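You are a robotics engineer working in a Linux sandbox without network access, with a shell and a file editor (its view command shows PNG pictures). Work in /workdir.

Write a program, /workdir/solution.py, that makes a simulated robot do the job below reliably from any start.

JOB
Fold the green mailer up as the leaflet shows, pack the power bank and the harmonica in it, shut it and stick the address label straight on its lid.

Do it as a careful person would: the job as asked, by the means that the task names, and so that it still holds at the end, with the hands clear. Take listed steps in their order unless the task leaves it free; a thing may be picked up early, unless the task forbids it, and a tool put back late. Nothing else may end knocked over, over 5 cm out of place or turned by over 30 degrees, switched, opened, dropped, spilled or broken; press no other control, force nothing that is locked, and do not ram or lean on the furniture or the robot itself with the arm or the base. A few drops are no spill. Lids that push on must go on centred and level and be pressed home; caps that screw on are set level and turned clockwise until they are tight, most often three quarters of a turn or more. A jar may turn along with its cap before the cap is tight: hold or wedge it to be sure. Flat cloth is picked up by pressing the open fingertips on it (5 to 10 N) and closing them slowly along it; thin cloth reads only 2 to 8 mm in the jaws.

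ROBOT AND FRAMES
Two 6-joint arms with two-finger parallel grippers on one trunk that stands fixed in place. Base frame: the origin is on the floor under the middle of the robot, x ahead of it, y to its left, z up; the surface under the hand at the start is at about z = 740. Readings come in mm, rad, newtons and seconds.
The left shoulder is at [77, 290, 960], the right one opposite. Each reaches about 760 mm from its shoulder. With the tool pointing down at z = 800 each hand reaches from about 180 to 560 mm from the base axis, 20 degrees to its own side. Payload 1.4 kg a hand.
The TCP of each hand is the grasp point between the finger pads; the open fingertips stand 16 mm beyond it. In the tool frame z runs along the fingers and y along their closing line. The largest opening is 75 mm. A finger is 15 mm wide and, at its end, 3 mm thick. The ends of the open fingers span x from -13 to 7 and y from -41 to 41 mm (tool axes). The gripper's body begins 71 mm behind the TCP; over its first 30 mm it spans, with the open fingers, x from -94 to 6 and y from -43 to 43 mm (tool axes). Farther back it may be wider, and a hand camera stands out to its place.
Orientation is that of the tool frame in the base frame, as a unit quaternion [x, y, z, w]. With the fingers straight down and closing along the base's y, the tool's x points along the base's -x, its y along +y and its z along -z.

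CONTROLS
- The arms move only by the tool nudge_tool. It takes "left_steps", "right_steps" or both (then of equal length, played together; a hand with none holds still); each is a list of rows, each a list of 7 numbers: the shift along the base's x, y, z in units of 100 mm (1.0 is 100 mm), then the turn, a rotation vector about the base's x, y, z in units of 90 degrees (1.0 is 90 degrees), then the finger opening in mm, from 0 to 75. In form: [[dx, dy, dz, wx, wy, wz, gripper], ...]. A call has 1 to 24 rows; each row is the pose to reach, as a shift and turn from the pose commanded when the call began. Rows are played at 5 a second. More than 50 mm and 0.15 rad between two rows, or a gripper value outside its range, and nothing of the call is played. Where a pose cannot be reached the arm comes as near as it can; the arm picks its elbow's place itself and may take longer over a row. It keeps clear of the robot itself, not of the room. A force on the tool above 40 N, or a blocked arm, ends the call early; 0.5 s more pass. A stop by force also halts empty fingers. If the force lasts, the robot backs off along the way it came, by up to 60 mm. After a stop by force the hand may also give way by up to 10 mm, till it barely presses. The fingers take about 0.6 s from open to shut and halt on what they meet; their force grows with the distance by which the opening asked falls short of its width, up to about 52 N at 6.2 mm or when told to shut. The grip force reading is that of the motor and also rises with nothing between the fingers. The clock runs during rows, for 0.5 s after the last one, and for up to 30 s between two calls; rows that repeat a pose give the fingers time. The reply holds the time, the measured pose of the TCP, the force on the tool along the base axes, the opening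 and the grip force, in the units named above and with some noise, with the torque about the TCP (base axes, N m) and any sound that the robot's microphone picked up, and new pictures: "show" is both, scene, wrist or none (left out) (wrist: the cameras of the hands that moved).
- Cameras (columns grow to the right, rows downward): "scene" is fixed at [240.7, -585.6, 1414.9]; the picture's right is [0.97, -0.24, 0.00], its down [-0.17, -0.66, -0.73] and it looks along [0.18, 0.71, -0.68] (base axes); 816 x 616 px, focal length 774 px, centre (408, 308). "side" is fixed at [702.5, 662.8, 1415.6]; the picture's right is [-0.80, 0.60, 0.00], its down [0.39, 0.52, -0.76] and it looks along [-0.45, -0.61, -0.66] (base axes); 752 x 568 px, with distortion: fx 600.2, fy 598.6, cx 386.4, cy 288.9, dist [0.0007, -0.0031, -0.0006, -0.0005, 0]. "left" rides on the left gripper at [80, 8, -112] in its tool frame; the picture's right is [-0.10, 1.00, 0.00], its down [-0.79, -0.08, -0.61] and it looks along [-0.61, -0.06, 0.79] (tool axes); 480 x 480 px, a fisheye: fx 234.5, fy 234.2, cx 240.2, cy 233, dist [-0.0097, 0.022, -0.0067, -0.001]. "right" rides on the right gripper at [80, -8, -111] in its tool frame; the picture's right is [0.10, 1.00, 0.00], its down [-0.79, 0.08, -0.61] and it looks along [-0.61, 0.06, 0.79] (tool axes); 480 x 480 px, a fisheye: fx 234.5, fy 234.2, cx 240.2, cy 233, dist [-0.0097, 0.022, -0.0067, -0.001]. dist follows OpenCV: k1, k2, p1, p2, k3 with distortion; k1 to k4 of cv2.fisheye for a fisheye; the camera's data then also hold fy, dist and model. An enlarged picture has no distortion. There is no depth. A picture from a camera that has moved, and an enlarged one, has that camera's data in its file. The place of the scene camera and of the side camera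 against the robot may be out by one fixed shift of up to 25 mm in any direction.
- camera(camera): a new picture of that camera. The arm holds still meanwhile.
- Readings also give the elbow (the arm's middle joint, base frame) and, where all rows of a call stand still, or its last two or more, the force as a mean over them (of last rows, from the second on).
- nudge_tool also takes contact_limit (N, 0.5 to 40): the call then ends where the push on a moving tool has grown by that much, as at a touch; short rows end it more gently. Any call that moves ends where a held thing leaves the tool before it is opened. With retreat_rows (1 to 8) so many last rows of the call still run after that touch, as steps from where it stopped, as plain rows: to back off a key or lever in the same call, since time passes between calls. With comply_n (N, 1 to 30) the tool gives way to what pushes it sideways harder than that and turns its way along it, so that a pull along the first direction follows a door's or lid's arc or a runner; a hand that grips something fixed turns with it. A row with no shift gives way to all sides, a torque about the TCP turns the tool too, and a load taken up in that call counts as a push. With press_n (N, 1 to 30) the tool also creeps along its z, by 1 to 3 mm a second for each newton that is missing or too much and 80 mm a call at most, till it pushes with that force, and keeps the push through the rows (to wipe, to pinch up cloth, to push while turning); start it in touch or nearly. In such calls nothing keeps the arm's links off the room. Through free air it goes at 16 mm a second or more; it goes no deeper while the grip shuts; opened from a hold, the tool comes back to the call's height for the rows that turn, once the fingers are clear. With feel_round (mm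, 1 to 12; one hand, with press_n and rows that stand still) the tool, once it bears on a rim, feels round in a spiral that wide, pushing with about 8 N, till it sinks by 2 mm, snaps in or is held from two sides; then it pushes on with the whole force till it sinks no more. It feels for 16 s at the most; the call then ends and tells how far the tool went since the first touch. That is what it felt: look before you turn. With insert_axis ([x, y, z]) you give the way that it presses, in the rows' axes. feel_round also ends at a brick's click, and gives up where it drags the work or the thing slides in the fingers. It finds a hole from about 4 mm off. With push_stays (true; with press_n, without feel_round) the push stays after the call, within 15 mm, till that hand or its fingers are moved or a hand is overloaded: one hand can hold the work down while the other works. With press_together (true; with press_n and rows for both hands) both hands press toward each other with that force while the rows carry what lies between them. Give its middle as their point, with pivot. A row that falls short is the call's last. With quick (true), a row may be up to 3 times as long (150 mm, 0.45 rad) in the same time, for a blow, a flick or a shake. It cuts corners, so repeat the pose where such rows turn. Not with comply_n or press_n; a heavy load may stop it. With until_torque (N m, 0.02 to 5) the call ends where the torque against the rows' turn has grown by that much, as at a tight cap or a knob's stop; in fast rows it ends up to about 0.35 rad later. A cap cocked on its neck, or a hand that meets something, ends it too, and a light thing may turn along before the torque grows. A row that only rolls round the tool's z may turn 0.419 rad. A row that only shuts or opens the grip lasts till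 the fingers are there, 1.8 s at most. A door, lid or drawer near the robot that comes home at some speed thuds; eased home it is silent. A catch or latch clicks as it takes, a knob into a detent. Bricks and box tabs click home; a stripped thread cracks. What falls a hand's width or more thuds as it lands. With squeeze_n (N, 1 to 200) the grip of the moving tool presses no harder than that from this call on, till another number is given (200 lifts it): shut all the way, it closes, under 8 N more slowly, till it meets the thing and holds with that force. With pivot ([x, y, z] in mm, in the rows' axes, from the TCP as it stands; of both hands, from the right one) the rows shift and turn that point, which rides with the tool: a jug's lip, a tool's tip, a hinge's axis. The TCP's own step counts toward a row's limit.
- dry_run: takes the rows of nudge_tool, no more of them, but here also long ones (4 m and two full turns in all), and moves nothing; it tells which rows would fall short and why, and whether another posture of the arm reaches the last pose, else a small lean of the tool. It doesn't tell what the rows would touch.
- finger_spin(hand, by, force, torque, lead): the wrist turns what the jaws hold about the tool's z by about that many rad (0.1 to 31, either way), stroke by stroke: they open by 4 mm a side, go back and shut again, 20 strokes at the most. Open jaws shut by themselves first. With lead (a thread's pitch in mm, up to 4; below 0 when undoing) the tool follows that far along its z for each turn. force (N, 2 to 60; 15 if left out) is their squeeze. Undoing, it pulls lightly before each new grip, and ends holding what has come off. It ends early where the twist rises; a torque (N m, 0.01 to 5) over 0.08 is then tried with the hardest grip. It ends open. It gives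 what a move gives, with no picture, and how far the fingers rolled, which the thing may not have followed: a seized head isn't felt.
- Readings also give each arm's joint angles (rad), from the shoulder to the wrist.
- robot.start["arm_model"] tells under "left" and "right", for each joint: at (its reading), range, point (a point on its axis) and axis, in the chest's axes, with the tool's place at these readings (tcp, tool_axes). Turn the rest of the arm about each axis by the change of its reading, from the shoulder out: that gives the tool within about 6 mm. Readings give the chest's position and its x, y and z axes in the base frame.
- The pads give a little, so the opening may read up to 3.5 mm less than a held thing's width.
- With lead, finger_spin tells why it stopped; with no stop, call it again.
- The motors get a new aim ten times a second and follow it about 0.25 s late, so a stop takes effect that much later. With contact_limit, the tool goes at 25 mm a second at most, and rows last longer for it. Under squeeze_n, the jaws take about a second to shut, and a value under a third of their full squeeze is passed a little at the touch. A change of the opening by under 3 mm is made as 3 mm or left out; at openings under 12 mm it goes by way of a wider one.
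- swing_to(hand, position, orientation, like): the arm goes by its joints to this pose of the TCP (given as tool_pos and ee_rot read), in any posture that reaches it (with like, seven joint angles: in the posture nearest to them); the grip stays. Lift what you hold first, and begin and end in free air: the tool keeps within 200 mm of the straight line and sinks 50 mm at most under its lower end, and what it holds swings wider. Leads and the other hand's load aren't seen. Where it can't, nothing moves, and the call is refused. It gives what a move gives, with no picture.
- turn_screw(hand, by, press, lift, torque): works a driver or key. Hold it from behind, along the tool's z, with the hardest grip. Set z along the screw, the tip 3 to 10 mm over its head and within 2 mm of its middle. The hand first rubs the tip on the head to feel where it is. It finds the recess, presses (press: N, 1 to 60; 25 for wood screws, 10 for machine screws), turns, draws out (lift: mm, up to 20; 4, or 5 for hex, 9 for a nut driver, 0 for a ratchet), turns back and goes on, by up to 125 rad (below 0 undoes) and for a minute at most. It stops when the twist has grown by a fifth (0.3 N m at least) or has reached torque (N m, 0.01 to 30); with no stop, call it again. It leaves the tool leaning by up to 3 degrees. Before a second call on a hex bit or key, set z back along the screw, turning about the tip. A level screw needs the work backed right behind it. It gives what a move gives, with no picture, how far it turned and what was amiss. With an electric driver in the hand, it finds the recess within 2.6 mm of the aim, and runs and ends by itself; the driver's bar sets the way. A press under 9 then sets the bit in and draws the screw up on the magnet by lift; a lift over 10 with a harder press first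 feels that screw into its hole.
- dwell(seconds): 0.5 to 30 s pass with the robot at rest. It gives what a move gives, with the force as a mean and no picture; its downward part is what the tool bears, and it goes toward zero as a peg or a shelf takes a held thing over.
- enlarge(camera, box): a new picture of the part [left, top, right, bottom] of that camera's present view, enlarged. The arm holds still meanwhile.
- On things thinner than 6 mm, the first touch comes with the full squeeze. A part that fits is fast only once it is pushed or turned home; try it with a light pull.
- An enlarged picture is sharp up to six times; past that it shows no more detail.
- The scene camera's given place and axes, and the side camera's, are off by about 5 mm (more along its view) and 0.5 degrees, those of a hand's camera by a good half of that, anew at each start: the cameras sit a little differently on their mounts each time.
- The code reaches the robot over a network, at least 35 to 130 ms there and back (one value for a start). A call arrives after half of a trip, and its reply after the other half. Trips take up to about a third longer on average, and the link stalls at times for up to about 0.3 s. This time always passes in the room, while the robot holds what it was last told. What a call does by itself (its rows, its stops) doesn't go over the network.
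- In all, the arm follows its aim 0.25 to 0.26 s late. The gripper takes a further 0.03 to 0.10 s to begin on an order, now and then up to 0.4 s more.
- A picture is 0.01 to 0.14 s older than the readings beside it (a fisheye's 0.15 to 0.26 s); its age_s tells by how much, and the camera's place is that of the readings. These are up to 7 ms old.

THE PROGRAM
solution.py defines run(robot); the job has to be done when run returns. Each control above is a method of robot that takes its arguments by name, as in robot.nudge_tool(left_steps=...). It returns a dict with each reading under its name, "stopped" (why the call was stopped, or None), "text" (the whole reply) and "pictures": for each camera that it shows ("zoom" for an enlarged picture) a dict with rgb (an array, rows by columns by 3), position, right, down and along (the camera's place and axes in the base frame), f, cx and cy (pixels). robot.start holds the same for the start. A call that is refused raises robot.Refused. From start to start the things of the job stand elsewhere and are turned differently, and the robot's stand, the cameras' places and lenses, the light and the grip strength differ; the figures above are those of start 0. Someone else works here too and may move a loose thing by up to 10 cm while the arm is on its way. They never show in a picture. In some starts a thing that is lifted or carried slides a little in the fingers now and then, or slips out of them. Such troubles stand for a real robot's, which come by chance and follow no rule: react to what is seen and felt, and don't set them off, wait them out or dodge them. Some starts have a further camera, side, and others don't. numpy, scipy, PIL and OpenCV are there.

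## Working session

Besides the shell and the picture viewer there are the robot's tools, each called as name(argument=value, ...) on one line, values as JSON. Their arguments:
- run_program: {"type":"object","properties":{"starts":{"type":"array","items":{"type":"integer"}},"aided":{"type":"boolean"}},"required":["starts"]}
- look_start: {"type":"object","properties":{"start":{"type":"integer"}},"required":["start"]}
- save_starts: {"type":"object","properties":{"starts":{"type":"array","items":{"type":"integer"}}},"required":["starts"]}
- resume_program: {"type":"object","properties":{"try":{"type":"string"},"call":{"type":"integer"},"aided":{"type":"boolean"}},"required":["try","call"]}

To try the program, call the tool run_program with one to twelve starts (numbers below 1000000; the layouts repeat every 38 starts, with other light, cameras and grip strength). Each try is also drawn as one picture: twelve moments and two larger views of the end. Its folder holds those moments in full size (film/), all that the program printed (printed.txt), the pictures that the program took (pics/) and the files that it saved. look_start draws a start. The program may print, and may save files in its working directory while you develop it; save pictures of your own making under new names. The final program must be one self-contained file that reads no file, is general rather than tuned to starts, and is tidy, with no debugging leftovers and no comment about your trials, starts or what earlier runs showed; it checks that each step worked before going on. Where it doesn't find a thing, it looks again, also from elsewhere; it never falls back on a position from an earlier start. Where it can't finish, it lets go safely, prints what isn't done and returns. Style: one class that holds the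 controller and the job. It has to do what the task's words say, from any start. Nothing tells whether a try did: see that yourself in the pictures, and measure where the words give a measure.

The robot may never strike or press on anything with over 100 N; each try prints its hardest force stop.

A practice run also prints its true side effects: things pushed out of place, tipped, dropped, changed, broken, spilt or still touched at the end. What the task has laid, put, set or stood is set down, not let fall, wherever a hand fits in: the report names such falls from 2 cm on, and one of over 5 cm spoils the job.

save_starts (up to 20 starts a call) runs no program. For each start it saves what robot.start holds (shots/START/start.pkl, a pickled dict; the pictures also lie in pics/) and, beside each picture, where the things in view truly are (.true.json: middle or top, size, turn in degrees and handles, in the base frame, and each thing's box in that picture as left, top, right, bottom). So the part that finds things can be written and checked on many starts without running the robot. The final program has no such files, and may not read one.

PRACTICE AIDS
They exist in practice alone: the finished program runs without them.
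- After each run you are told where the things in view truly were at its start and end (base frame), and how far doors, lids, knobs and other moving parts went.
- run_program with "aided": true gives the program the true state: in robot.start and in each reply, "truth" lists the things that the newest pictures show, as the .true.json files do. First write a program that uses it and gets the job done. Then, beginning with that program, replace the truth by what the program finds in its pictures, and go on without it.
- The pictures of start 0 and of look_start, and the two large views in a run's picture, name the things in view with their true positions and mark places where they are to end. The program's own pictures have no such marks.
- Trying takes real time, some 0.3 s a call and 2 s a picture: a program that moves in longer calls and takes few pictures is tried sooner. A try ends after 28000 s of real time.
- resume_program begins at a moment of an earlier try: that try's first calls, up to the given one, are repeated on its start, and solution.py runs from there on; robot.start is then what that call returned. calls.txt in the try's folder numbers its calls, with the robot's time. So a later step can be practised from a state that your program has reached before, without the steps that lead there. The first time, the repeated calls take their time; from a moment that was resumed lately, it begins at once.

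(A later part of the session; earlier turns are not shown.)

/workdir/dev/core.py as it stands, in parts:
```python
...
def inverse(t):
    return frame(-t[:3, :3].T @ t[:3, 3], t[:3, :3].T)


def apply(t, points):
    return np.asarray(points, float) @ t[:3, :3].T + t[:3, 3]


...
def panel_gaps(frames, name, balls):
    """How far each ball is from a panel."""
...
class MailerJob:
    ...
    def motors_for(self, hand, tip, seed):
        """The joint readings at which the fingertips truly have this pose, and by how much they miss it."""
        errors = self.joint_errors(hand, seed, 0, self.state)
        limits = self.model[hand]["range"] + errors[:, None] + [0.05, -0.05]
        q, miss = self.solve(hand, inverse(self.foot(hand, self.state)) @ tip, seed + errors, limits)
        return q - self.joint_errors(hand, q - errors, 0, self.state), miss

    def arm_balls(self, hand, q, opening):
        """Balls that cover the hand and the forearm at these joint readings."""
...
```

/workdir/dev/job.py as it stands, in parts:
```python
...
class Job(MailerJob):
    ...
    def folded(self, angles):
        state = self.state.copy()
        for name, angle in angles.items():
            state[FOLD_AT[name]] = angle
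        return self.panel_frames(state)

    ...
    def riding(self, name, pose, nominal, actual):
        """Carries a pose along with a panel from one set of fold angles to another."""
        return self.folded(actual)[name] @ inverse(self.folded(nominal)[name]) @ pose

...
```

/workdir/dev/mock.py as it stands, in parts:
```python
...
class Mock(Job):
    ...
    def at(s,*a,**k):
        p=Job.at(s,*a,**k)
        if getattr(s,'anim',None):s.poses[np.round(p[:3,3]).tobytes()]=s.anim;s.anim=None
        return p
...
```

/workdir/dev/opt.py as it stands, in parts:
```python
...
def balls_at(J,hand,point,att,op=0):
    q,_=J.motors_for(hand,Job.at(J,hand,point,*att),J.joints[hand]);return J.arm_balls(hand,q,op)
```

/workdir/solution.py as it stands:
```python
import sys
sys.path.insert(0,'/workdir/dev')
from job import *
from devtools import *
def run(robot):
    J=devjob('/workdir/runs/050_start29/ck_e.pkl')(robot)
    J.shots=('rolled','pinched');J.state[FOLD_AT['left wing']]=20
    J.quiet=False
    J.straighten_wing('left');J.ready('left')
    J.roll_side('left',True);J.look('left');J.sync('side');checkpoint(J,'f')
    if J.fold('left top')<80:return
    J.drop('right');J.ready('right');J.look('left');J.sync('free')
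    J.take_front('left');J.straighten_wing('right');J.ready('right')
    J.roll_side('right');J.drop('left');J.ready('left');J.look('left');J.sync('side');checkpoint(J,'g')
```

```bash
cd /workdir; sed -n 290,516p dev/job.py; cat dev/devtools.py
```

```text
        self.settle(hand, 2)
        self.move(hand, pose, step=10)
        self.play({hand: [(pose, opening * share, None) for share in (0.7, 0.45, 0.2, 0, 0, 0)]}, False)
        self.trace("taken", hand, self.reply[f"{hand}_opening"])
        return 1 < self.reply[f"{hand}_opening"] < 6

    def drop(self, hand):
        """Opens the fingers where they are and draws them back."""
        self.ease(hand)
        self.move(hand, self.goal[hand], opening=30, rest=2, free=False)
        self.move(hand, self.goal[hand] @ frame([0, 0, -60]), step=12)

    def take_front(self, hand):
        """Takes the front wall between the fingers and sets it upright."""
        self.take(hand, self.front_grip(hand, self.fold("front")))
        self.state[FOLD_AT["front"]] = 89
        self.set_down(hand)

    def set_down(self, hand, force=14):
        grip = self.front_grip(hand, 89)
        self.play({hand: self.track(hand, [grip], 6) + [(grip, 0, -force * share * UP) for share in (0.3, 0.6, 1)]}, False)
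        self.load[hand] = force

    def raise_back(self, hand):
        """Sets the back wall upright by one of its ears."""
        name = f"{hand} back ear"

        def pose(wall, ear):
            return self.riding(name, self.at(hand, (99.9, 22, 28), -90, 0, -47), {"back": 90, name: 90}, {"back": wall, name: ear})

        self.take(hand, pose(self.fold("back"), self.fold(name)))
        self.move(hand, *[pose(angle, 88) for angle in np.linspace(self.fold("back"), 92, 4)], step=5, push=-3 * UP)
        self.trace("back up", hand)
        self.move(hand, pose(87, 88), step=5, free=False)
        self.drop(hand)
        self.state[FOLD_AT["back"]] = rest_after(self.most["back"])

    def straighten_wing(self, hand):
        name = f"{hand} wing"

        def pose(angle):
            return self.riding(name, self.at(hand, (121, 58.9, 126), 0, 45, 0), {"back": 90, "lid": 0, name: 0}, {name: angle})

        self.take(hand, pose(self.fold(name)))
        self.move(hand, *[pose(angle) for angle in np.linspace(self.fold(name), -18, 4)], step=8, free=False)
        self.trace("wing back", hand)
        self.move(hand, pose(-4), step=8, free=False)
        self.drop(hand)
        self.state[FOLD_AT[name]] = 0

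    def roll_side(self, hand, upright=False):
        """Raises a side, rolls it over the ears with one finger while the other backs it, and pinches it home."""
        other = OTHER[hand]
        names = [f"{hand} {part}" for part in ("outer", "top", "inner")]
        path = [(8, 208, -22, 5, -90, 42, -8), (45, 210, -16, 5, -90, 38, -10), (90, 210, -8, 5, -90, 22, -15),
                (150, 210, -6, 3, -90, 0, -22), (180, 210, -6, 1.5, -90, 0, -24)]

        def row(total, back=0.0):
            frames = self.folded({name: np.clip(total - 90 * k, -90 * (k == 0), 90) for k, name in enumerate(names)})
            x, y, off, *attitude = between(total, path)
            x, y, z = self.local(hand, apply(frames[names[2]], [x * SIDE[hand], y, -off]))
            opening = np.clip(np.interp(total, [185, 205], [113, 105]) - x, 0, 64)
            pose = self.at(hand, (x, y, max(z, 6)), *attitude)
            pose = pose @ frame([0, opening / 2 * np.sign(pose[:3, 1] @ self.toward(hand, [1, 0, 0])), -back])
            way = frames[names[2]][:3, 2] if total < 180 else -UP
            return pose, opening, way, self.toward(hand, [np.interp(total, [170, 200], [0, -1.5]), 0, 0])

        self.ease(other, frame(UP * 40) @ self.front_grip(other, 89), step=8)
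        self.trace("box up", other)
        under = row(0)[0]
        outside = frame(self.toward(hand, [30, 0, 0])) @ under
        self.move(hand, frame(UP * 60) @ outside, opening=0)
        self.move(hand, outside, step=12)
        self.settle(hand, 2)
        self.move(hand, under, step=10)
        self.trace("under", hand)
        self.set_down(other)
        self.trace("box down", other)
        first = 6
        if upright:
            push, behind = self.drive(hand, row, np.arange(6, 71, 4), 1.0, 6)
            self.creased(names[0], 58)
            first = 16
            self.release(hand, row, np.arange(62, first, -9), push)
            self.move(hand, row(first, 50)[0], frame(UP * 70) @ row(first, 50)[0], step=15, free=False)
            self.raise_back(hand)
            self.move(hand, frame(UP * 70) @ row(first, 50)[0], row(first, 50)[0], opening=0)
            self.move(hand, row(first)[0], step=12, rest=0)
        checkpoint(self, hand + 'down')
        push, behind = self.drive(hand, row, np.arange(first, 262, 4), 1.0, 6)
        self.trace("rolled", hand)
        pose = row(270)[0]
        self.play({hand: [(pose, opening, -UP) for opening in (12, 6, 0, 0, 0)]}, False)
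        self.trace("pinched", hand, self.reply[f"{hand}_opening"], self.reply["text"].count("click"))
        wall = self.local(hand)[0]
        self.move(hand, pose, opening=26, rest=2, free=False)
        self.move(hand, pose @ frame([0, 0, -60]), step=12)
        for name in names:
            self.state[FOLD_AT[name]] = 90
        self.seat(hand, wall)

    def seat(self, hand, wall=100):
        self.move(hand, self.at(hand, (wall, 0, 85), -90, 0, -24), opening=0, step=12, rest=2)
        self.press(hand, self.at(hand, (wall, 0, 63), -90, 0, -24), 20)
        self.trace("seated", hand)
        self.let_go(hand, 45)

    def pack(self, hand, centre, yaw, width, place, place_yaw, lean):
        """Takes a thing across its width and lays it in the mailer."""
        def pose(point, heading):
            return frame(point) @ hold_at((0, 0, 0), heading) @ frame(axes=turn(np.array([0, -lean, 0]) * DEG))

        def margin(pose):
            q, miss = self.motors_for(hand, pose, self.joints[hand])
            limits = self.model[hand]["range"]
            return min((q - limits[:, 0]).min(), (limits[:, 1] - q).min()) / DEG - miss

        pick = max((pose([*centre, TABLE + 5], yaw + flip) for flip in (0, 180)), key=margin)
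        lay = pose(apply(self.box(), [*place, CARD + 6]), self.state[58] + place_yaw)
        self.move(hand, frame(UP * 110) @ pick, frame(UP * 40) @ pick, opening=72)
        self.settle(hand, 2)
        self.move(hand, pick, step=10)
        self.play({hand: [(pick, opening, None) for opening in (width + 8, width, 0, 0, 0)]}, False)
        self.trace("gripped", hand, self.reply[f"{hand}_opening"], margin(pick), margin(lay))
        self.move(hand, frame(UP * 110) @ pick, step=20, free=False, rest=0)
        self.move(hand, frame(UP * 100) @ lay, frame(UP * 70) @ lay, free=False)
        self.settle(hand, 2)
        self.move(hand, frame(UP * 10) @ lay, step=12, free=False, rest=0)
        self.move(hand, lay, step=3, push=-2 * UP)
        self.trace("laid", hand, self.reply[f"{hand}_opening"])
        self.move(hand, lay, opening=width + 12, rest=2, free=False)
        self.move(hand, frame(UP * 90) @ lay, step=12)

    def fold_tuck(self, hand):
        """Turns the tuck flap over between the fingers, then squeezes it toward the lid."""
        def pose(lid, tuck):
            return self.riding("tuck", self.at(hand, (30, 58.9, 205), 0, 10, 0), {"lid": 0, "tuck": 0}, {"lid": lid, "tuck": tuck})

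        def row(angle, back=0.0):
            x, y, z = self.local(hand, apply(self.folded({"lid": 0, "tuck": angle})["tuck"], [30 * SIDE[hand], 273, -2]))
            opening = np.clip(np.interp(angle, [90, 115], [68, 60]) - y, 0, 70)
            way = self.folded({"lid": 0, "tuck": min(angle, 90)})["tuck"][:3, 2] * (angle < 125)
            return self.at(hand, (x, y + opening / 2, z + back), 0, 10, 0), opening, way, 0

        self.take(hand, pose(self.fold("lid"), self.fold("tuck")), 60)
        self.move(hand, *[pose(-angle / 10, angle) for angle in range(0, 101, 10)], step=10, free=False)
        self.trace("tuck turned", hand)
        self.move(hand, *[pose(0, angle) for angle in range(85, 49, -12)], step=12, free=False)
        self.drop(hand)
        self.trace("tuck free", hand)
        self.move(hand, row(45, 40)[0], opening=row(45)[1])
        self.move(hand, row(45)[0], step=10, rest=0)
        push, behind = self.drive(hand, row, np.arange(50, 141, 5), 0.5, 5)
        self.trace("tuck squeezed", hand, self.reply[f"{hand}_opening"])
        self.release(hand, row, np.arange(130, 64, -9), push)
        self.move(hand, row(65, 50)[0], step=12, free=False)
        self.state[FOLD_AT["tuck"]] = 78
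        self.trace("tuck free", hand)
        self.ready(hand)

    def fold_wing(self, hand):
        """Rolls a wing onto the lid with one finger while the other backs the lid, and pinches the crease."""
        name = f"{hand} wing"

        def row(angle, back=0.0):
            frames = self.folded({name: angle})
            off, *attitude = between(angle, [(0, 6, 0, 52, 0), (70, 4, 0, 56, 0), (100, 2, 0, 58, 0), (180, 1.5, 0, 58, 0)])
            x, y, z = self.local(hand, apply(frames[name], [126 * SIDE[hand], 168, -off]))
            opening = np.clip(np.interp(angle, [95, 125], [68, 60.4]) - y, 0, 64)
            way = frames[name][:3, 2] if angle < 100 else self.toward(hand, [-1, 0, 0])
            return self.at(hand, (x, y + opening / 2, z), *attitude) @ frame([0, 0, -back]), opening, way, 0

        first = self.fold(name) - 20
        self.move(hand, row(first, 60)[0], opening=0)
        self.move(hand, row(first)[0], step=12, rest=0)
        push, behind = self.drive(hand, row, np.arange(first + 6, 165, 6), 0.5, 6)
        self.trace("wing rolled", hand)
        self.play({hand: [(row(170)[0], opening, None) for opening in (6, 0, 0, 0, 0)]}, False)
        self.trace("wing pinched", hand, self.reply[f"{hand}_opening"])
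        self.release(hand, row, np.arange(150, 85, -9), 0)
        self.move(hand, row(87, 60)[0], step=15, free=False)
        self.state[FOLD_AT[name]] = 95
        self.trace("wing free", hand)
        self.ready(hand)

    def shut(self, hand):
        """One hand brings the lid down while the other first stops the mailer and then steers the tuck flap in."""
        other = OTHER[hand]

        def on_lid(angle):
            frames = self.folded({"lid": angle})
            attitude = between(angle, [(0, -90, 52, -2), (30, -90, 40, -5), (60, -90, 25, -5), (90, -90, 15, -10)])
            point = self.local(other, apply(frames["lid"], [50 * SIDE[other], 205, -4]))
            return self.at(other, point, *attitude), 0, frames["lid"][:3, 2], 0

        def on_tuck(angle, lid=54):
            frames = self.folded({"lid": lid, "tuck": angle})
            point = self.local(hand, apply(frames["tuck"], [40 * SIDE[hand], 268, -4]))
            return self.at(hand, point, 0, 22, -36), 0, frames["tuck"][:3, 2], 0

        stop = self.at(hand, (20, -66, 0), 0, 30, -36)
        self.move(hand, frame(UP * 90 + self.toward(hand, [0, -25, 0])) @ stop, frame(UP * 20) @ stop, opening=0)
        self.press(hand, stop, 8)
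        first = self.fold("lid") - 12
        self.move(other, on_lid(first)[0] @ frame([0, 0, -110]), opening=0)
        self.move(other, on_lid(first)[0], step=15, rest=0)
        down, behind = self.drive(other, on_lid, np.linspace(first, 54, 17)[1:], 1, 6)
        self.trace("lid half", other, down, behind)
        first = self.fold("tuck") - 14
        self.ease(hand, frame(self.toward(hand, [0, -22, 20])) @ stop, frame(self.toward(hand, [0, -8, 0])) @ on_tuck(first)[0])
        self.move(hand, on_tuck(first)[0], step=8, rest=0)
        push, behind = self.drive(hand, on_tuck, np.linspace(first, 114, 13)[1:], 0.5, 6)
        self.trace("tuck in", hand, push, behind)
        checkpoint(self, 'tuckin')
        for lid in (57, 60, 63, 66, 69):
            rows = {other: (on_lid(lid), down), hand: (on_tuck(114 - max(0, lid - 62), lid), push)}
            self.play({key: [(row[0], 0, row[2] * force)] for key, (row, force) in rows.items()}, False, rest=0)
            self.trace("", hand, lid)
        self.move(hand, self.tip(hand) @ frame([0, 0, -50]), step=12, free=False)
        self.trace("tuck left", hand)
        down, behind = self.drive(other, on_lid, np.arange(72, 94, 3), down, 14)
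        self.trace("lid down", other, down, behind)
        self.load[other] = down
        self.state[FOLD_AT["lid"]] = self.state[FOLD_AT["tuck"]] = 90
        self.let_go(other, 60)
        self.ready(hand)
        self.trace("lid free", other)
import pickle,numpy as np,os,glob
np.set_printoptions(suppress=True,linewidth=200,precision=1,floatmode='fixed')
def truth(reply): return {t['name']:t for t in reply.get('truth',[])}
class Counter:
    def __init__(s,robot,n=0): s._r=robot;s.n=n;s.Refused=robot.Refused;s.start=robot.start;s.last=robot.start
    def __getattr__(s,name):
        f=getattr(s._r,name)
        def g(**k):
            r=f(**k);s.n+=1;s.last=r;return r
        return g
def dev(J,n=0): J.robot=Counter(J.robot,n)
def checkpoint(J,name):
    d={k:v for k,v in J.__dict__.items() if k!='robot' and not callable(v)}
    pickle.dump((J.robot.n,d),open(f'ck_{name}.pkl','wb'));print('checkpoint',name,'call',J.robot.n)
def restore(cls,robot,path):
    n,d=pickle.load(open(path,'rb'));J=cls.__new__(cls);J.__dict__.update(d);J.robot=Counter(robot,n);return J
SHORT={'front wall':'front','back wall':'back','tuck flap':'tuck'}
def folds(reply):
    out={}
    for t in reply.get('truth',[]):
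        if 'now' in t:
            n=t['name'][13:];n=SHORT.get(n,n).replace(' wall top',' top').replace(' wall','').replace('lid wing','wing');out[n]=t['now']
    T={t['name'][13:]:t for t in reply.get('truth',[])}
    yaw=YAW[0]=T['']['yaw'] if '' in T and T[''].get('tilt',0)<3 else YAW[0]
    ey=np.array([-np.sin(np.radians(yaw)),np.cos(np.radians(yaw)),0])
    def ang(n,sy):
        for side,sg in(('left',1),('right',-1)):
            t=T.get(side+' '+n)
            if t:
                a=np.array(t['axis'])*sg;v=np.degrees(np.arctan2(a[2]*sy,a@ey));return v+360 if v<-90 else v
    for n,k,sy in(('back ear','back',1),('front ear','front',-1)):
        if k not in out and ang(n,sy) is not None:out[k]=float(round(ang(n,sy),1))
    if 'lid' not in out and 'back' in out and ang('lid wing',1) is not None:out['lid']=float(round(ang('lid wing',1)-out['back'],1))
    return out
YAW=[-90]
def show(J,tag=''):
    r=J.robot.last;T=truth(r);b=T.get('green mailer',{})
    print(tag,f"#{J.robot.n}",b.get('centre'),b.get('yaw'),b.get('tilt'),{k.replace('right ','R').replace('left ','L'):v for k,v in folds(r).items() if abs(v)>0.5})
def snap(J,cam='side',size=330,at=(0,20,30)):
    from core import project,apply
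    c=J.fixed[cam];P=apply(J.box(),at)-c['position']
    loc=np.array([P@c['right'],P@c['down'],P@c['along']]);u=project({k:v for k,v in c.items() if k!='model'},loc);w=size/2*c['f']/loc[2]
    H,W=c['shape']
    b=[int(max(0,u[0]-w*1.32)),int(max(0,u[1]-w)),int(min(W,u[0]+w*1.32)),int(min(H,u[1]+w))]
    return J.robot.enlarge(camera=cam,box=b)
def fixed(J,start):
    st=pickle.load(open(f'/workdir/shots/{start}/start.pkl','rb'))
    J.fixed={k:{**{a:b for a,b in p.items() if a!='rgb'},'shape':p['rgb'].shape[:2]} for k,p in st['pictures'].items()}
def where(J,h):
    from core import inverse
    t=inverse(J.box())@J.tip(h);g=inverse(J.box())@J.goal[h]
    return f"{h[0]} tip {t[:3,3]} goal {g[:3,3]} F {J.box()[:3,:3].T@np.array(J.reply[h+'_contact_force'])}"
def handsnap(J,h,point,size=50):
    from core import project,apply,inverse
    if h not in J.mount:
        v=J.look(h);J.mount[h]=(inverse(J.read_tool(h))@v['read'],v['lens'])
    m,lens=J.mount[h]
    cam=J.camera_pose(dict(hand=h,joints=J.joints[h],way=J.way[h],read=J.read_tool(h)@m),J.state)
    loc=apply(inverse(cam),point);u=project(lens,loc);w=size/2*lens['f']/np.linalg.norm(loc)
    return J.robot.enlarge(camera=h,box=[int(max(0,u[0]-w)),int(max(0,u[1]-w)),int(min(480,u[0]+w)),int(min(480,u[1]+w))])
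def F3(J,names):
    f=folds(J.reply);return ' '.join(f"{f.get(n,np.nan):.1f}" for n in names)
def devjob(path):
    import job
    class D(job.Job):
        def trace(s,tag,hand,*a):
            f={k.replace('right ','R').replace('left ','L'):round(v) for k,v in folds(s.reply).items() if abs(v)>0.9}
            b=truth(s.reply).get('green mailer')
            if b:
                d=job.apply(job.inverse(s.box()),b['centre']);d=(round(d[0]),round(d[1]),round(b['yaw']-s.state[58]),round(b['tilt']))
                if max(map(abs,d))>1:f['box']=d
            if tag in s.__dict__.get('shots',()):s.robot.enlarge(camera=hand,box=[90,130,390,430])
            if not tag:
                if s.__dict__.get('quiet'):return
                last=s.__dict__.get('lastf',{});s.lastf=f;f={k:v for k,v in f.items() if last.get(k)!=v}
                print('  ',*[np.round(x,1) for x in a],str(f).replace("'","").replace(' ',''),end=';');return
            print(f'#{s.robot.n}',tag,*[np.round(x,1) if not isinstance(x,str) else x for x in a],'err',s.local(hand)-s.local(hand,s.goal[hand][:3,3]),str(f).replace("'","").replace(' ',''))
        def sync(s,tag=''):
            """aided: take the truth as the estimate"""
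            s.reply=dict(s.reply,truth=s.robot.last.get('truth',[]))
            T=truth(s.reply);b=T['green mailer'];old=s.state[56:59].copy()
            A=[];
            fr=s.folded({})
            for n,t in T.items():
                if 'pivot' in t:
                    k=list(folds({'truth':[t]}))[0]
                    if job.PANELS[k][0]=='base':A.append((job.PANELS[k][1][:2],t['pivot'][:2]))
            yaw=b['yaw']
            for k,v in folds(s.reply).items():s.state[job.FOLD_AT[k]]=v
            if len(A)>=2:
                a=np.array([x for x,_ in A]+[[0,0]]);c=np.array([x for _,x in A]+[b['centre'][:2]]);a-=a.mean(0);c-=c.mean(0)
                y2=np.degrees(np.arctan2((a[:,0]*c[:,1]-a[:,1]*c[:,0]).sum(),(a*c).sum()));yaw=np.clip(y2,yaw-.5,yaw+.5)
            s.state[56:59]=[*b['centre'][:2],yaw];show(s,tag)
    def make(robot):
        J=restore(D,robot,path)
        if not hasattr(J,'most'):J.prepare()
        if not J.__dict__.get('obstacles'):J.obstacles={'feeder':(job.frame([392,-348,778],job.turn([0,0,np.radians(-85)])),np.array([68,78,46.]))}
        return J
    return make
```

```bash
cd /workdir; cat dev/mock.py dev/m1.py dev/opt.py dev/o1.py dev/mont.py; cat view/lay.txt; cat runs/011_start29/solution.py 2>/dev/null; ls runs/011_start29
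```

```text
import sys,pickle,inspect
sys.path.insert(0,'/workdir/dev')
from job import *
from devtools import *
class Mock(Job):
    def __init__(s,x=420,y=0,yaw=-90,quiet=False):
        class Rb: start=pickle.load(open('/workdir/shots/29/start.pkl','rb'))
        Job.__init__(s,Rb);s.prepare();s.state[BOX_AT]=[x,y,yaw];s.q={};s.quiet=quiet;s.seen={}
        s.poses={}
        for h in HANDS:
            s.goal[h]=s.at(h,(235,-40,140),-80,15,-15);s.joints[h]=s.motors_for(h,s.goal[h],s.joints[h])[0];s.grip[h]=0
    def tip(s,h):return s.goal.get(h,np.eye(4))
    def folded(s,angles):
        s.anim=dict(angles);return Job.folded(s,angles)
    def at(s,*a,**k):
        p=Job.at(s,*a,**k)
        if getattr(s,'anim',None):s.poses[np.round(p[:3,3]).tobytes()]=s.anim;s.anim=None
        return p
    def settle(s,*a):pass
    def lift(s,hand,edge,y,radius,attitude,angle,radial=6.):
        r=Job.lift(s,hand,edge,y,radius,attitude,angle,radial);return angle
    def dwell(s,*a):pass
    def play(s,tracks,free=True,rest=1,**o):
        st=[f for f in inspect.stack()[1:8] if f.filename.endswith('job.py')]
        tag='/'.join(f'{f.function}:{f.lineno}' for f in st[::-1][:2])
        worst={}
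        def rec(k,v,info):
            if v<worst.get(k,(1e9,))[0]:worst[k]=(v,info)
        for k in range(len(list(tracks.values())[0])):
            for h,tr in tracks.items():
                pose,op,push=tr[k]
                p2=s.leaned_clear(h,pose,op);rec('leaned',5-np.linalg.norm(turn_of(p2[:3,:3]@pose[:3,:3].T))/DEG,(h[0],np.round(s.local(h,pose[:3,3])).tolist()));q,miss=s.motors_for(h,p2,s.joints[h]);s.joints[h]=q;s.goal[h]=pose;s.grip[h]=op
                lim=s.model[h]['range'];m=np.minimum(q-lim[:,0],lim[:,1]-q)/DEG
                here=np.round(s.local(h,pose[:3,3])).astype(int).tolist()
                rec('reach',-miss+1 if miss>1 else 99,(h[0],here));rec('J%d'%(m.argmin()+1),m.min(),(h[0],here))
                if push is not None:
                    t,p,a=s.chain(h,q);aim=q+np.cross(a,apply(t,TIP)-p)@push/STIFFNESS
                    rec('offset',100-np.linalg.norm(s.chain(h,aim)[0][:3,3]-t[:3,3]),(h[0],here))
                    m=np.minimum(aim-lim[:,0],lim[:,1]-aim)/DEG;rec('J%d'%(m.argmin()+1),m.min(),(h[0],here))
            fr=Job.folded(s,s.poses.get(np.round(pose[:3,3]).tobytes(),{}))
            B={h:s.arm_balls(h,s.joints[h],s.grip[h]) for h in HANDS}
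            for h in HANDS:
                b=B[h];d=apply(inverse(s.goal[h]),b[:,:3]);far=d[:,2]<-22;b=b[far];d=d[far]
                for n in NAMES:
                    g=panel_gaps(fr,n,b);i=g.argmin();rec(h[0]+':'+n,g[i],(np.round(d[i]).astype(int).tolist(),here))
                rec(h[0]+':table',(b[:,2]-b[:,3]).min()-TABLE,here)
                l=apply(inverse(s.box()),b[:,:3]);rec(h[0]+':feeder',(np.hypot(np.maximum(262-abs(l[:,0]),0),np.maximum(l[:,2]-78,0))-b[:,3]).min(),here)
                near=b[b[:,2]-b[:,3]<905];rec(h[0]+':platform',(near[:,0]-near[:,3]).min()-160 if len(near) else 99,here)
            a,b=B['left'],B['right'];g=np.linalg.norm(a[:,None,:3]-b[None,:,:3],axis=2)-a[:,None,3]-b[None,:,3]
            rec('arms',g.min()-20,here)
        for k,(v,info) in worst.items():
            key=(tag.split(':')[0],k)
            if v<5 and v<s.seen.get(key,99)-2:s.seen[key]=v;print(' ',tag,k,round(v),str(info).replace(' ',''))
        return True
from mock import *
import job;job.checkpoint=lambda *a:0
for x,y in((392,60),):
    print(x);J=Mock(x,y);J.reply=dict(J.reply,text='')
    class R:
        def dwell(s,**k):pass
    J.robot=R()
    for n in NAMES[1:]:J.state[FOLD_AT[n]]=0 if n in('lid','tuck') or 'wing' in n else 90
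    J.pack('left',(446,327),-57,46,(-44,3),-90,25);J.pack('left',(325,286),-133,28,(36,3),-135,10);J.ready('left')
    J.fold_tuck('right');J.take_front('left');J.fold_wing('right');J.drop('left');J.ready('left');J.state[FOLD_AT['left wing']]=95
    J.shut('right')
"""offline: best attitudes along a path. stations: list of (label, point(box,right-hand), folds, opening, offset_y, touched panel names)"""
from mock import *
import itertools
def score(J,hand,st,att,others,seed,xs,detail=False):
    label,point,folds_,op,offy,touch=st[:6]
    res={}
    for n,x in enumerate(xs):
        J.state[56]=x
        pose=Job.at(J,hand,point,*att)
        if offy is not None: pose=offy(pose)
        if n==0:
            fr=Job.folded(J,folds_);b=BALLS.setdefault(op,hand_balls(round(op))).copy();d=-b[:,2].copy();b[:,:3]=apply(pose,b[:,:3])
            res['table']=(b[d>12,2]-b[d>12,3]).min()-TABLE
            for name in NAMES:
                m=d>(15 if name in touch else 10)
                c=apply(fr[name],[*PANELS[name][3].mean(0),0])
                m&=np.linalg.norm(b[:,:3]-c,axis=1)<150
                if m.any():
                    g=panel_gaps(fr,name,b[m])
                    if name in touch:g=g+np.maximum(0,50-d[m])*0.2
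                    inv=inverse(fr[name]);side=np.sign(BALLS[op][m,1]);o=apply(inv@pose,np.c_[0*side,side*op/2,0*side-2]);e=apply(inv,b[m,:3])
                    sh=o[:,2]/np.where(o[:,2]==e[:,2],1e-9,o[:,2]-e[:,2]);ok=(sh>0)&(sh<1)&(d[m]<71)
                    if ok.any() and inside(PANELS[name][3],(o+sh[:,None]*(e-o))[ok,:2]).any():g=g*0-10
                    res[name]=g.min()
                    if res[name]<-6 and not detail:return res[name]-20,None
        q,miss=J.motors_for(hand,pose,seed)
        lim=J.model[hand]['range'];m=np.minimum(q-lim[:,0],lim[:,1]-q)/DEG
        res['J']=min(res.get('J',99),m.min()-3 if miss<1 else -5-miss)
        t,p,a=J.chain(hand,q);res['stretch']=min(res.get('stretch',99),(535-np.linalg.norm(p[3]-p[1]))/2)
        b=J.arm_balls(hand,q,op);near=b[b[:,2]-b[:,3]<905]
        res['plat']=min(res.get('plat',99),(near[:,0]-near[:,3]).min()-174+10)
        if n==0:
            l=apply(inverse(J.box()),b[:,:3]);res['feeder']=(np.hypot(np.maximum(FEED-abs(l[:,0]),0),np.maximum(l[:,2]-78,0))-b[:,3]).min()
            for name in ('lid','tuck'):res['arm'+name]=panel_gaps(fr,name,b[-9:]).min()
            for o in others:res['other']=min(res.get('other',99),(np.linalg.norm(b[::3,None,:3]-o[None,::3,:3],axis=2)-b[::3,None,3]-o[None,::3,3]).min()-20)
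    v=np.array(list(res.values()));k=min(res,key=res.get)
    return min(v.min(),14),k
BALLS={};FEED=262
def best(hand,stations,H=range(-170,61,20),LX=range(-36,61,12),LY=range(-48,49,12),others=(),xs=(390,425),turn_cost=0.04,J=None,prefer=None):
    J=J or Mock(xs[0]);seed=J.joints[hand]
    A=np.array([a for a in itertools.product(H,LX,LY) if np.hypot(a[1],a[2])<=66],float)
    S=np.array([[score(J,hand,st,a,others,seed,xs)[0] for a in A] for st in stations])
    C=-S+np.maximum(0,6-S)**2*0.3+0.02*np.hypot(A[:,1],A[:,2])
    if prefer:C=C+np.array([[prefer(st,a) for a in A] for st in stations])
    D=((A[:,None]-A[None])*[0.6,1,1])**2;D=turn_cost*D.sum(2)/10
    acc=C[0];back=[]
    for c in C[1:]:
        t=acc[:,None]+D;back.append(t.argmin(0));acc=t.min(0)+c
    i=[acc.argmin()]
    for b in back[::-1]:i.append(b[i[-1]])
    for st,k in zip(stations,i[::-1]):
        v,w=score(J,hand,st,A[k],others,seed,xs,True);print('  ',st[0],np.round(st[1]).astype(int).tolist(),A[k].astype(int).tolist(),round(v,1),w)
    return A[i[::-1]]
def loc(J,folds_,name,p,hand='right'):
    return J.local(hand,apply(Job.folded(J,folds_)[name],p))
def balls_at(J,hand,point,att,op=0):
    q,_=J.motors_for(hand,Job.at(J,hand,point,*att),J.joints[hand]);return J.arm_balls(hand,q,op)
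from opt import *
import sys
J=Mock(400)
base={'front':80,'back':76,'right wing':25,'left wing':25}
w=sys.argv[1];sy=1 if w=='back' else -1;name=f'right {w} ear'
if w=='front':base['right back ear']=86
st=[]
for a in(-20,10,40,70,100,125,150,168):
    f={**base,name:a};st.append((a,loc(J,f,name,[140,sy*75,-8 if a<30 and sy>0 else -6]),f,0,None,[name]))
o=balls_at(J,'left',(50,5,3),(-90,18,-26))
print(w);best('right',st,J=J,H=range(-150,31,15),xs=(400,425),others=[o])
import sys,cv2,numpy as np
def mont(files,cols,w,out):
    ims=[]
    for f in files:
        im=cv2.imread(f) if isinstance(f,str) else f
        h=int(round(im.shape[0]*w/im.shape[1]))
        im=cv2.resize(im,(w,h),interpolation=cv2.INTER_AREA if w<im.shape[1] else cv2.INTER_CUBIC)
        if isinstance(f,str): cv2.putText(im,'/'.join(f.split('/')[-3::2]),(3,14),0,0.45,(0,255,255),1)
        ims.append(im)
    H=max(i.shape[0] for i in ims)
    rows=(len(ims)+cols-1)//cols
    M=np.zeros((rows*H,cols*w,3),np.uint8)
    for k,i in enumerate(ims):
        M[(k//cols)*H:(k//cols)*H+i.shape[0],(k%cols)*w:(k%cols+1)*w]=i
    cv2.imwrite(out,M)
if __name__=='__main__':
    mont(sys.argv[4:],int(sys.argv[2]),int(sys.argv[3]),sys.argv[1])
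0  317  -29  -80 |  453  216  151 |  330  402   77 |  443 -248 -102 |
1  374 -183  -19 |  509  200  -66 |  418  299   -7 |  491 -417  -82 |
2  309   52 -125 |  516  180   64 |  320  253  163 |  345 -424 -111 |
3  421   21  124 |  459  352   20 |  339  275  139 |  539 -350  -64 |
4  478 -136  128 |  363  276  -97 |  554  236  -10 |  610 -425  -59 |
5  372 -148  -95 |  551  241   45 |  429  348  102 |  440 -437  -59 |
6  305   -2  -74 |  417  313 -159 |  224  297 -160 |  389 -367 -118 |
7  406  -75  -60 |  430  203 -146 |  361  353  174 |  461 -427 -117 |
8  328  -42  -52 |  510  333  -79 |  301  286 -139 |  567 -286  -95 |
9  386 -197 -123 |  598  241   38 |  328   82 -168 |  475 -526  -71 |
10  313   17 -108 |  501  257   74 |  327  340 -142 |  415 -309  -53 |
11  289   79  -92 |  545  347  168 |  271  397   82 |  417 -278  -69 |
12  398  -62 -106 |  519  297   15 |  402  256    0 |  498 -347  -93 |
13  254  -54 -103 |  398  293  -87 |  229  221 -140 |  366 -397  -73 |
14  436   17    4 |  453  368  160 |  259  386 -149 |  553 -331  -99 |
15  395   23  -85 |  608  258   67 |  450  346   11 |  439 -323  -72 |
16  316   17 -111 |  451  346 -127 |  301  292    7 |  550 -247  -59 |
17  410   15 -107 |  380  327   -2 |  496  319  -50 |  563 -273  -89 |
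18  287 -328   53 |  445   79 -107 |  309   44 -133 |  none |
19  410    7 -126 |  397  281   18 |  605  251 -163 |  656 -240 -111 |
20  432   22  -67 |  460  340  -17 |  291  290  119 |  391 -357  -71 |
21  437 -100  -67 |  540  217  142 |  415  219   67 |  627 -462 -102 |
22  433  -18  -85 |  643  251  -94 |  398  368  136 |  523 -353  -76 |
23  476  -82   -3 |  409  312   -5 |  462  234   19 |  406 -373  -94 |
24  278   89  -83 |  395  451 -150 |  267  461 -173 |  511 -294 -115 |
25  450 -162  -63 |  611  157 -101 |  475  153  178 |  631 -493  -63 |
26  397   31  -85 |  577  229 -164 |  337  299   42 |  488 -223 -106 |
27  439  155  -99 |  366  435  151 |  598  333  128 |  623 -291  -71 |
28  442  -14  -89 |  601  233  -97 |  452  264 -114 |  607 -338 -122 |
29  404   -6  -78 |  446  327  -57 |  325  286 -133 |  359 -351  -85 |
30  457 -163 -139 |  616  155  137 |  435  134  149 |  470 -540  -63 |
31  265 -140  -74 |  283  203  -51 |  385  143 -121 |  286 -507  -55 |
32  565    0   84 |  497  369  -79 |  306  356 -141 |  541 -286  -98 |
33  351 -100   44 |  304  258  159 |  543  142   65 |  524 -374  -64 |
34  541  -68   50 |  645  212 -121 |  435  262   82 |  477 -400 -110 |
35  412  -83 -125 |  342  285  167 |  500  279   84 |  494 -435  -77 |
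36  451  -82  -69 |  585  243 -139 |  491  238   94 |  612 -290  -61 |
37  288   16  -55 |  372  354  135 |  275  236  169 |  517 -400 -107 |
import sys,pickle,copy
sys.path.insert(0,'/workdir/dev')
from core import *
from devtools import *
def run(robot):
    J=MailerJob(robot);dev(J);fixed(J,29)
    b=truth(robot.start)['green mailer'];J.state[BOX_AT]=[*b['centre'][:2],b['yaw']]
    J.spread[56:59,56:59]=np.diag([.1,.1,.01])
    park={'left':hold_at([280,330,950],170),'right':hold_at([280,-330,950],-170)}
    for h,s in(('left',1),('right',-1)):
        J.swing(h,park[h])
    for h,s in(('right',-1),('left',1)):
        for k,(x,y,z,hd,lx,ly,g) in enumerate([(400,60,880,170,0,0,75),(450,40,800,110,-20,10,75),(380,-20,790,200,-10,25,75),(520,20,800,150,-30,10,40),(330,100,790,90,10,-10,0),(350,120,800,200,10,0,0),(430,-60,790,130,-25,25,75)]):
            try: J.move(h,hold_at([x,s*y,z],s*hd,lx,s*ly),opening=g,rest=2)
            except Unfinished as e: print(e);continue
            v=J.look(h);p0=J.tip(h)
            n=J.absorb(v,(30,20,12,8,5,3,2.5,2.5) if k==0 else (10,6,3,2.5))
            print(h,n,'corr',J.tip(h)[:3,3]-p0[:3,3])
        J.move(h,hold_at([380,s*100,900],s*170),park[h])
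    checkpoint(J,'cal')
    # drag to canonical
    h='left';B=J.box();G=frame([410,10,740],turn(-90*DEG*UP))
    H=lambda z:hold_at([0,0,z],-90,-15*0,0)
    J.move(h,B@H(60),B@H(12),opening=70);J.move(h,B@H(3),step=4,push=-6*UP);print(where(J,h));show(J)
    J.move(h,G@H(3),step=4,push=-6*UP);print(where(J,h));show(J)
    J.move(h,G@H(50),step=10,rest=2);show(J)
    J.spread[56:59,56:59]+=np.diag([10,10,5])**2;J.state[BOX_AT]=[410,10,-90]
    print(J.absorb(J.look(h),(20,12,8,5,3,2.5)),J.state[BOX_AT])
    checkpoint(J,'can')
calls.txt
ck_cal.pkl
ck_can.pkl
film
film.png
pics
printed.txt
solution.py
```

```bash
cd /workdir; ls runs | tail -5; ls runs/051_start29/pics | tail; tail -c 2500 runs/051_start29/printed.txt; tail -5 runs/051_start29/calls.txt; ls runs/004_start0/pics
```

```text
047_start29
048_start29
049_start29
050_start29
051_start29
310_left.json
310_left.png
365_zoom.json
365_zoom.png
367_zoom.json
367_zoom.png
371_left.json
371_left.png
376_left.json
376_left.png
8,front:91,Rbackear:88,back:87,box:(6,-4,0,0)}
#316 pinched 8.6 0 err [-5.4  4.8  4.9] {Linner:110,Louter:90,Ltop:70,Lfrontear:90,Lbackear:90,Rfrontear:88,front:91,Rbackear:88,back:87,box:(6,-4,0,0)}
side #320 [392.0, -4.0, 742.0] -90.0 0 {'Rfront ear': 88.1, 'front': 90.9, 'Rback ear': 88.1, 'back': 86.8, 'Rwing': 10.3, 'Lfront ear': 89.6, 'Linner': 109.1}
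checkpoint f call 320
free #325 [392.0, -4.0, 741.0] -90.0 0 {'Rwing': 10.3, 'Ltop': 69.5, 'Rfront ear': 88.1, 'Lfront ear': 89.6, 'Louter': 89.9, 'Linner': 109.0, 'front': 90.6}
#330 taken 2.4 err [ 0.1 -1.4  0.4] {Lfrontear:90,Linner:109,Ltop:70,front:91,Louter:90,Lbackear:90,back:86,box:(0,-3,0,0)}
#335 taken 2.2 err [ 1.1 -0.6 -3.8] {Rwing:11,Lfrontear:90,Linner:108,front:89,Ltop:70,Louter:90,Lbackear:90,Rbackear:88,back:86,Rfrontear:88,box:(0,-3,0,0)}
#336 wing back err [-0.3  0.3  0.6] {Rwing:-17,Lfrontear:90,Linner:108,Ltop:70,front:91,Louter:90,Lbackear:90,Rbackear:88,back:84,box:(0,-2,0,2)}
#342 box up err [ 2.5 -4.4 -6.1] {Lfrontear:90,front:84,Linner:108,Ltop:70,Louter:90,Lbackear:90,back:87,box:(-4,-7,0,6)}
Traceback (most recent call last):
  File "solution.py", line 14, in run
    J.roll_side('right');J.drop('left');J.ready('left');J.look('left');J.sync('side');checkpoint(J,'g')
    ~~~~~~~~~~~^^^^^^^^^
  File "/workdir/dev/job.py", line 362, in roll_side
    self.move(hand, outside, step=12)
    ~~~~~~~~~^^^^^^^^^^^^^^^^^^^^^^^^
  File "/workdir/dev/core.py", line 415, in move
    return self.play({hand: self.track(hand, poses, step, opening, push)}, free and push is None, rest, **options)
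           ~~~~~~~~~^^^^^^^^^^^^^^^^^^^^^^^^^^^^^^^^^^^^^^^^^^^^^^^^^^^^^^^^^^^^^^^^^^^^^^^^^^^^^^^^^^^^^^^^^^^^^^
  File "/workdir/dev/core.py", line 348, in play
    planned = {hand: self.aims(hand, tracks[hand]) for hand in hands}
                     ~~~~~~~~~^^^^^^^^^^^^^^^^^^^^
  File "/workdir/dev/core.py", line 333, in aims
    new, miss = self.motors_for(hand, self.leaned_clear(hand, pose, opening), q)
                                      ~~~~~~~~~~~~~~~~~^^^^^^^^^^^^^^^^^^^^^
  File "/workdir/dev/core.py", line 308, in leaned_clear
    raise Unfinished(f"the {hand} hand has no room at {np.round(pose[:3, 3])}")
core.Unfinished: the right hand has no room at [ 369.0 -242.0  758.0]
339 613.6 s nudge_tool
340 615.5 s nudge_tool
341 619.1 s nudge_tool
342 621.5 s nudge_tool
343 623.6 s nudge_tool
000_left.json
000_left.png
000_right.json
000_right.png
000_scene.json
000_scene.png
000_side.json
000_side.png
001_zoom.json
001_zoom.png
002_zoom.json
002_zoom.png
003_zoom.json
003_zoom.png
004_zoom.json
004_zoom.png
005_zoom.json
005_zoom.png
006_zoom.json
006_zoom.png
007_zoom.json
007_zoom.png
008_zoom.json
008_zoom.png
009_zoom.json
009_zoom.png
010_zoom.json
010_zoom.png
011_zoom.json
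011_zoom.png
012_zoom.json
012_zoom.png
013_zoom.json
013_zoom.png
014_zoom.json
014_zoom.png
015_zoom.json
015_zoom.png
```

View /workdir/runs/051_start29/film.png

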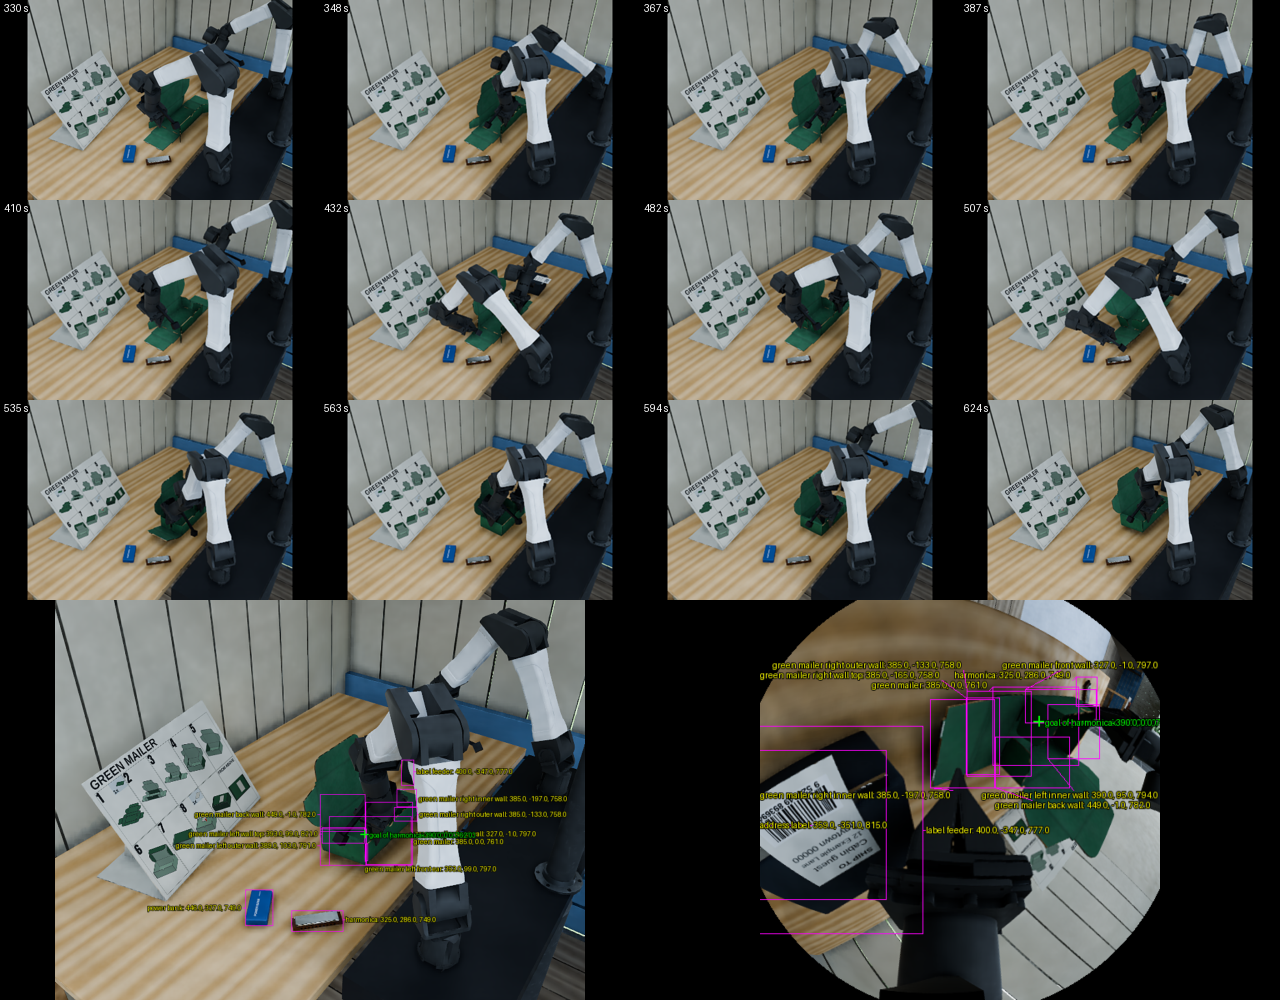

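View /workdir/runs/004_start0/pics/002_zoom.png

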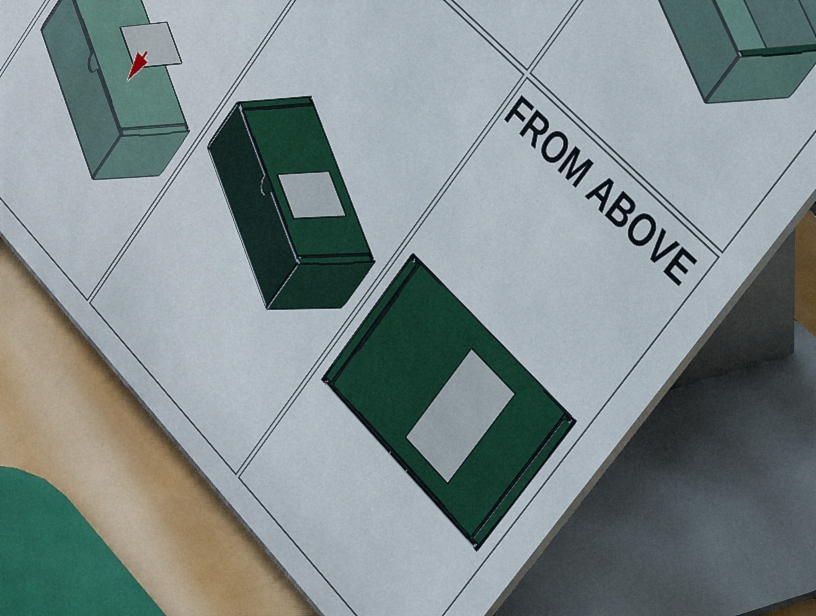

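```bash
cd /workdir/dev; cat > o2.py <<'E'
from opt import *
J=Mock(392,40);h='right'
print(np.degrees(J.model[h]['range']).round())
for n in NAMES[1:]:J.state[FOLD_AT[n]]=0 if n in('lid','tuck') or 'wing' in n else 90
hold=balls_at(J,'left',(100,-20,63),(-90,25,-15))
def ev(pose,f,op=3):
    res={};q,miss=J.motors_for(h,pose,J.joints[h]);lim=J.model[h]['range'];m=np.minimum(q-lim[:,0],lim[:,1]-q)/DEG
    res['J%d'%(m.argmin()+1)]=m.min()-3 if miss<1 else -5-miss
    b=J.arm_balls(h,q,op);fr=Job.folded(J,f);d=-apply(inverse(pose),b[:,:3])[:,2]
    for n in NAMES:
        if n!='tuck':res[n]=panel_gaps(fr,n,b).min()+(8 if 'wing' in n else 0)
    near=b[b[:,2]-b[:,3]<905];res['plat']=(near[:,0]-near[:,3]).min()-174 if len(near) else 99
    res['table']=(b[:,2]-b[:,3]).min()-TABLE-40
    res['other']=(np.linalg.norm(b[::3,None,:3]-hold[None,::3,:3],axis=2)-b[::3,None,3]-hold[None,::3,3]).min()-20
    k=min(res,key=res.get);return round(res[k]),k
for hd in(0,):
  for px,al in((45,10),(55,25),(62,40),(66,55),(68,70),(68,85)):
    out=[]
    for th in(20,60,100,120,140):
        r=[]
        for lid in(-45,-30,-15,0,15,30):
            f={'lid':lid,'tuck':th}
            p=J.riding('tuck',J.at(h,(px,58.9,202),hd,al,0),{'lid':0,'tuck':0},f);r.append(ev(p,f))
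        out.append(f"  th{th}: "+' '.join(f"{a}{b[:7].replace('right ','R')}" if a<3 else 'ok' for a,b in r))
    print(hd,px,al);print('\n'.join(out))
E
python3 o2.py
```

```text
[[-148.0  173.0]
 [ -88.0  118.0]
 [   2.0  175.0]
 [ -88.0   88.0]
 [   2.0  178.0]
 [-118.0  118.0]]
0 45 10
  th20: -34J4 -18J4 -7J4 ok ok ok
  th60: ok ok ok ok ok -67plat
  th100: ok ok ok -26plat -45plat -61plat
  th120: ok ok -14J4 -23J4 -38plat -52plat
  th140: -7J4 -16J4 -26J4 -35J4 -45J4 -57J4
0 55 25
  th20: -27J4 -26J4 ok ok ok ok
  th60: ok ok ok ok ok -69plat
  th100: ok ok 2plat -23plat -45plat -67plat
  th120: ok -7J4 -16J4 -25J4 -45plat -60plat
  th140: -10J4 -18J4 -27J4 -37J4 -46J4 -50J4
0 62 40
  th20: -22J4 -23J4 ok ok ok ok
  th60: ok ok ok ok ok -63plat
  th100: ok ok -1J4 -16plat -39plat -58plat
  th120: ok -8J4 -16J4 -25J4 -34J4 -47plat
  th140: -11J4 -19J4 -27J4 -35J4 -43J4 -41J4
0 66 55
  th20: -19J4 ok ok ok ok ok
  th60: ok ok ok ok ok -12J4
  th100: ok ok -6J4 -13J4 -21J4 -33J4
  th120: ok -8J4 -15J4 -22J4 -35J4 -35J4
  th140: -10J4 -16J4 -24J4 -34J5 -34J4 -32J4
0 68 70
  th20: ok ok ok ok ok ok
  th60: ok ok ok ok 0J4 -14plat
  th100: ok ok -1J4 -11J4 -18J4 -27J5
  th120: ok -7J4 -11J4 -20J4 -26J5 -27J4
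  th140: -8J4 -11J4 -22J4 -25J5 -24J5 -24J4
0 68 85
  th20: ok ok ok ok ok ok
  th60: ok ok ok ok -1J4 -8J4
  th100: ok ok -1J4 -7J4 -16J4 -18J5
  th120: ok -1J4 -7J4 -18J5 -17J5 -17J5
  th140: -1J4 -7J4 -17J5 -17J5 -16J5 -15J5
```

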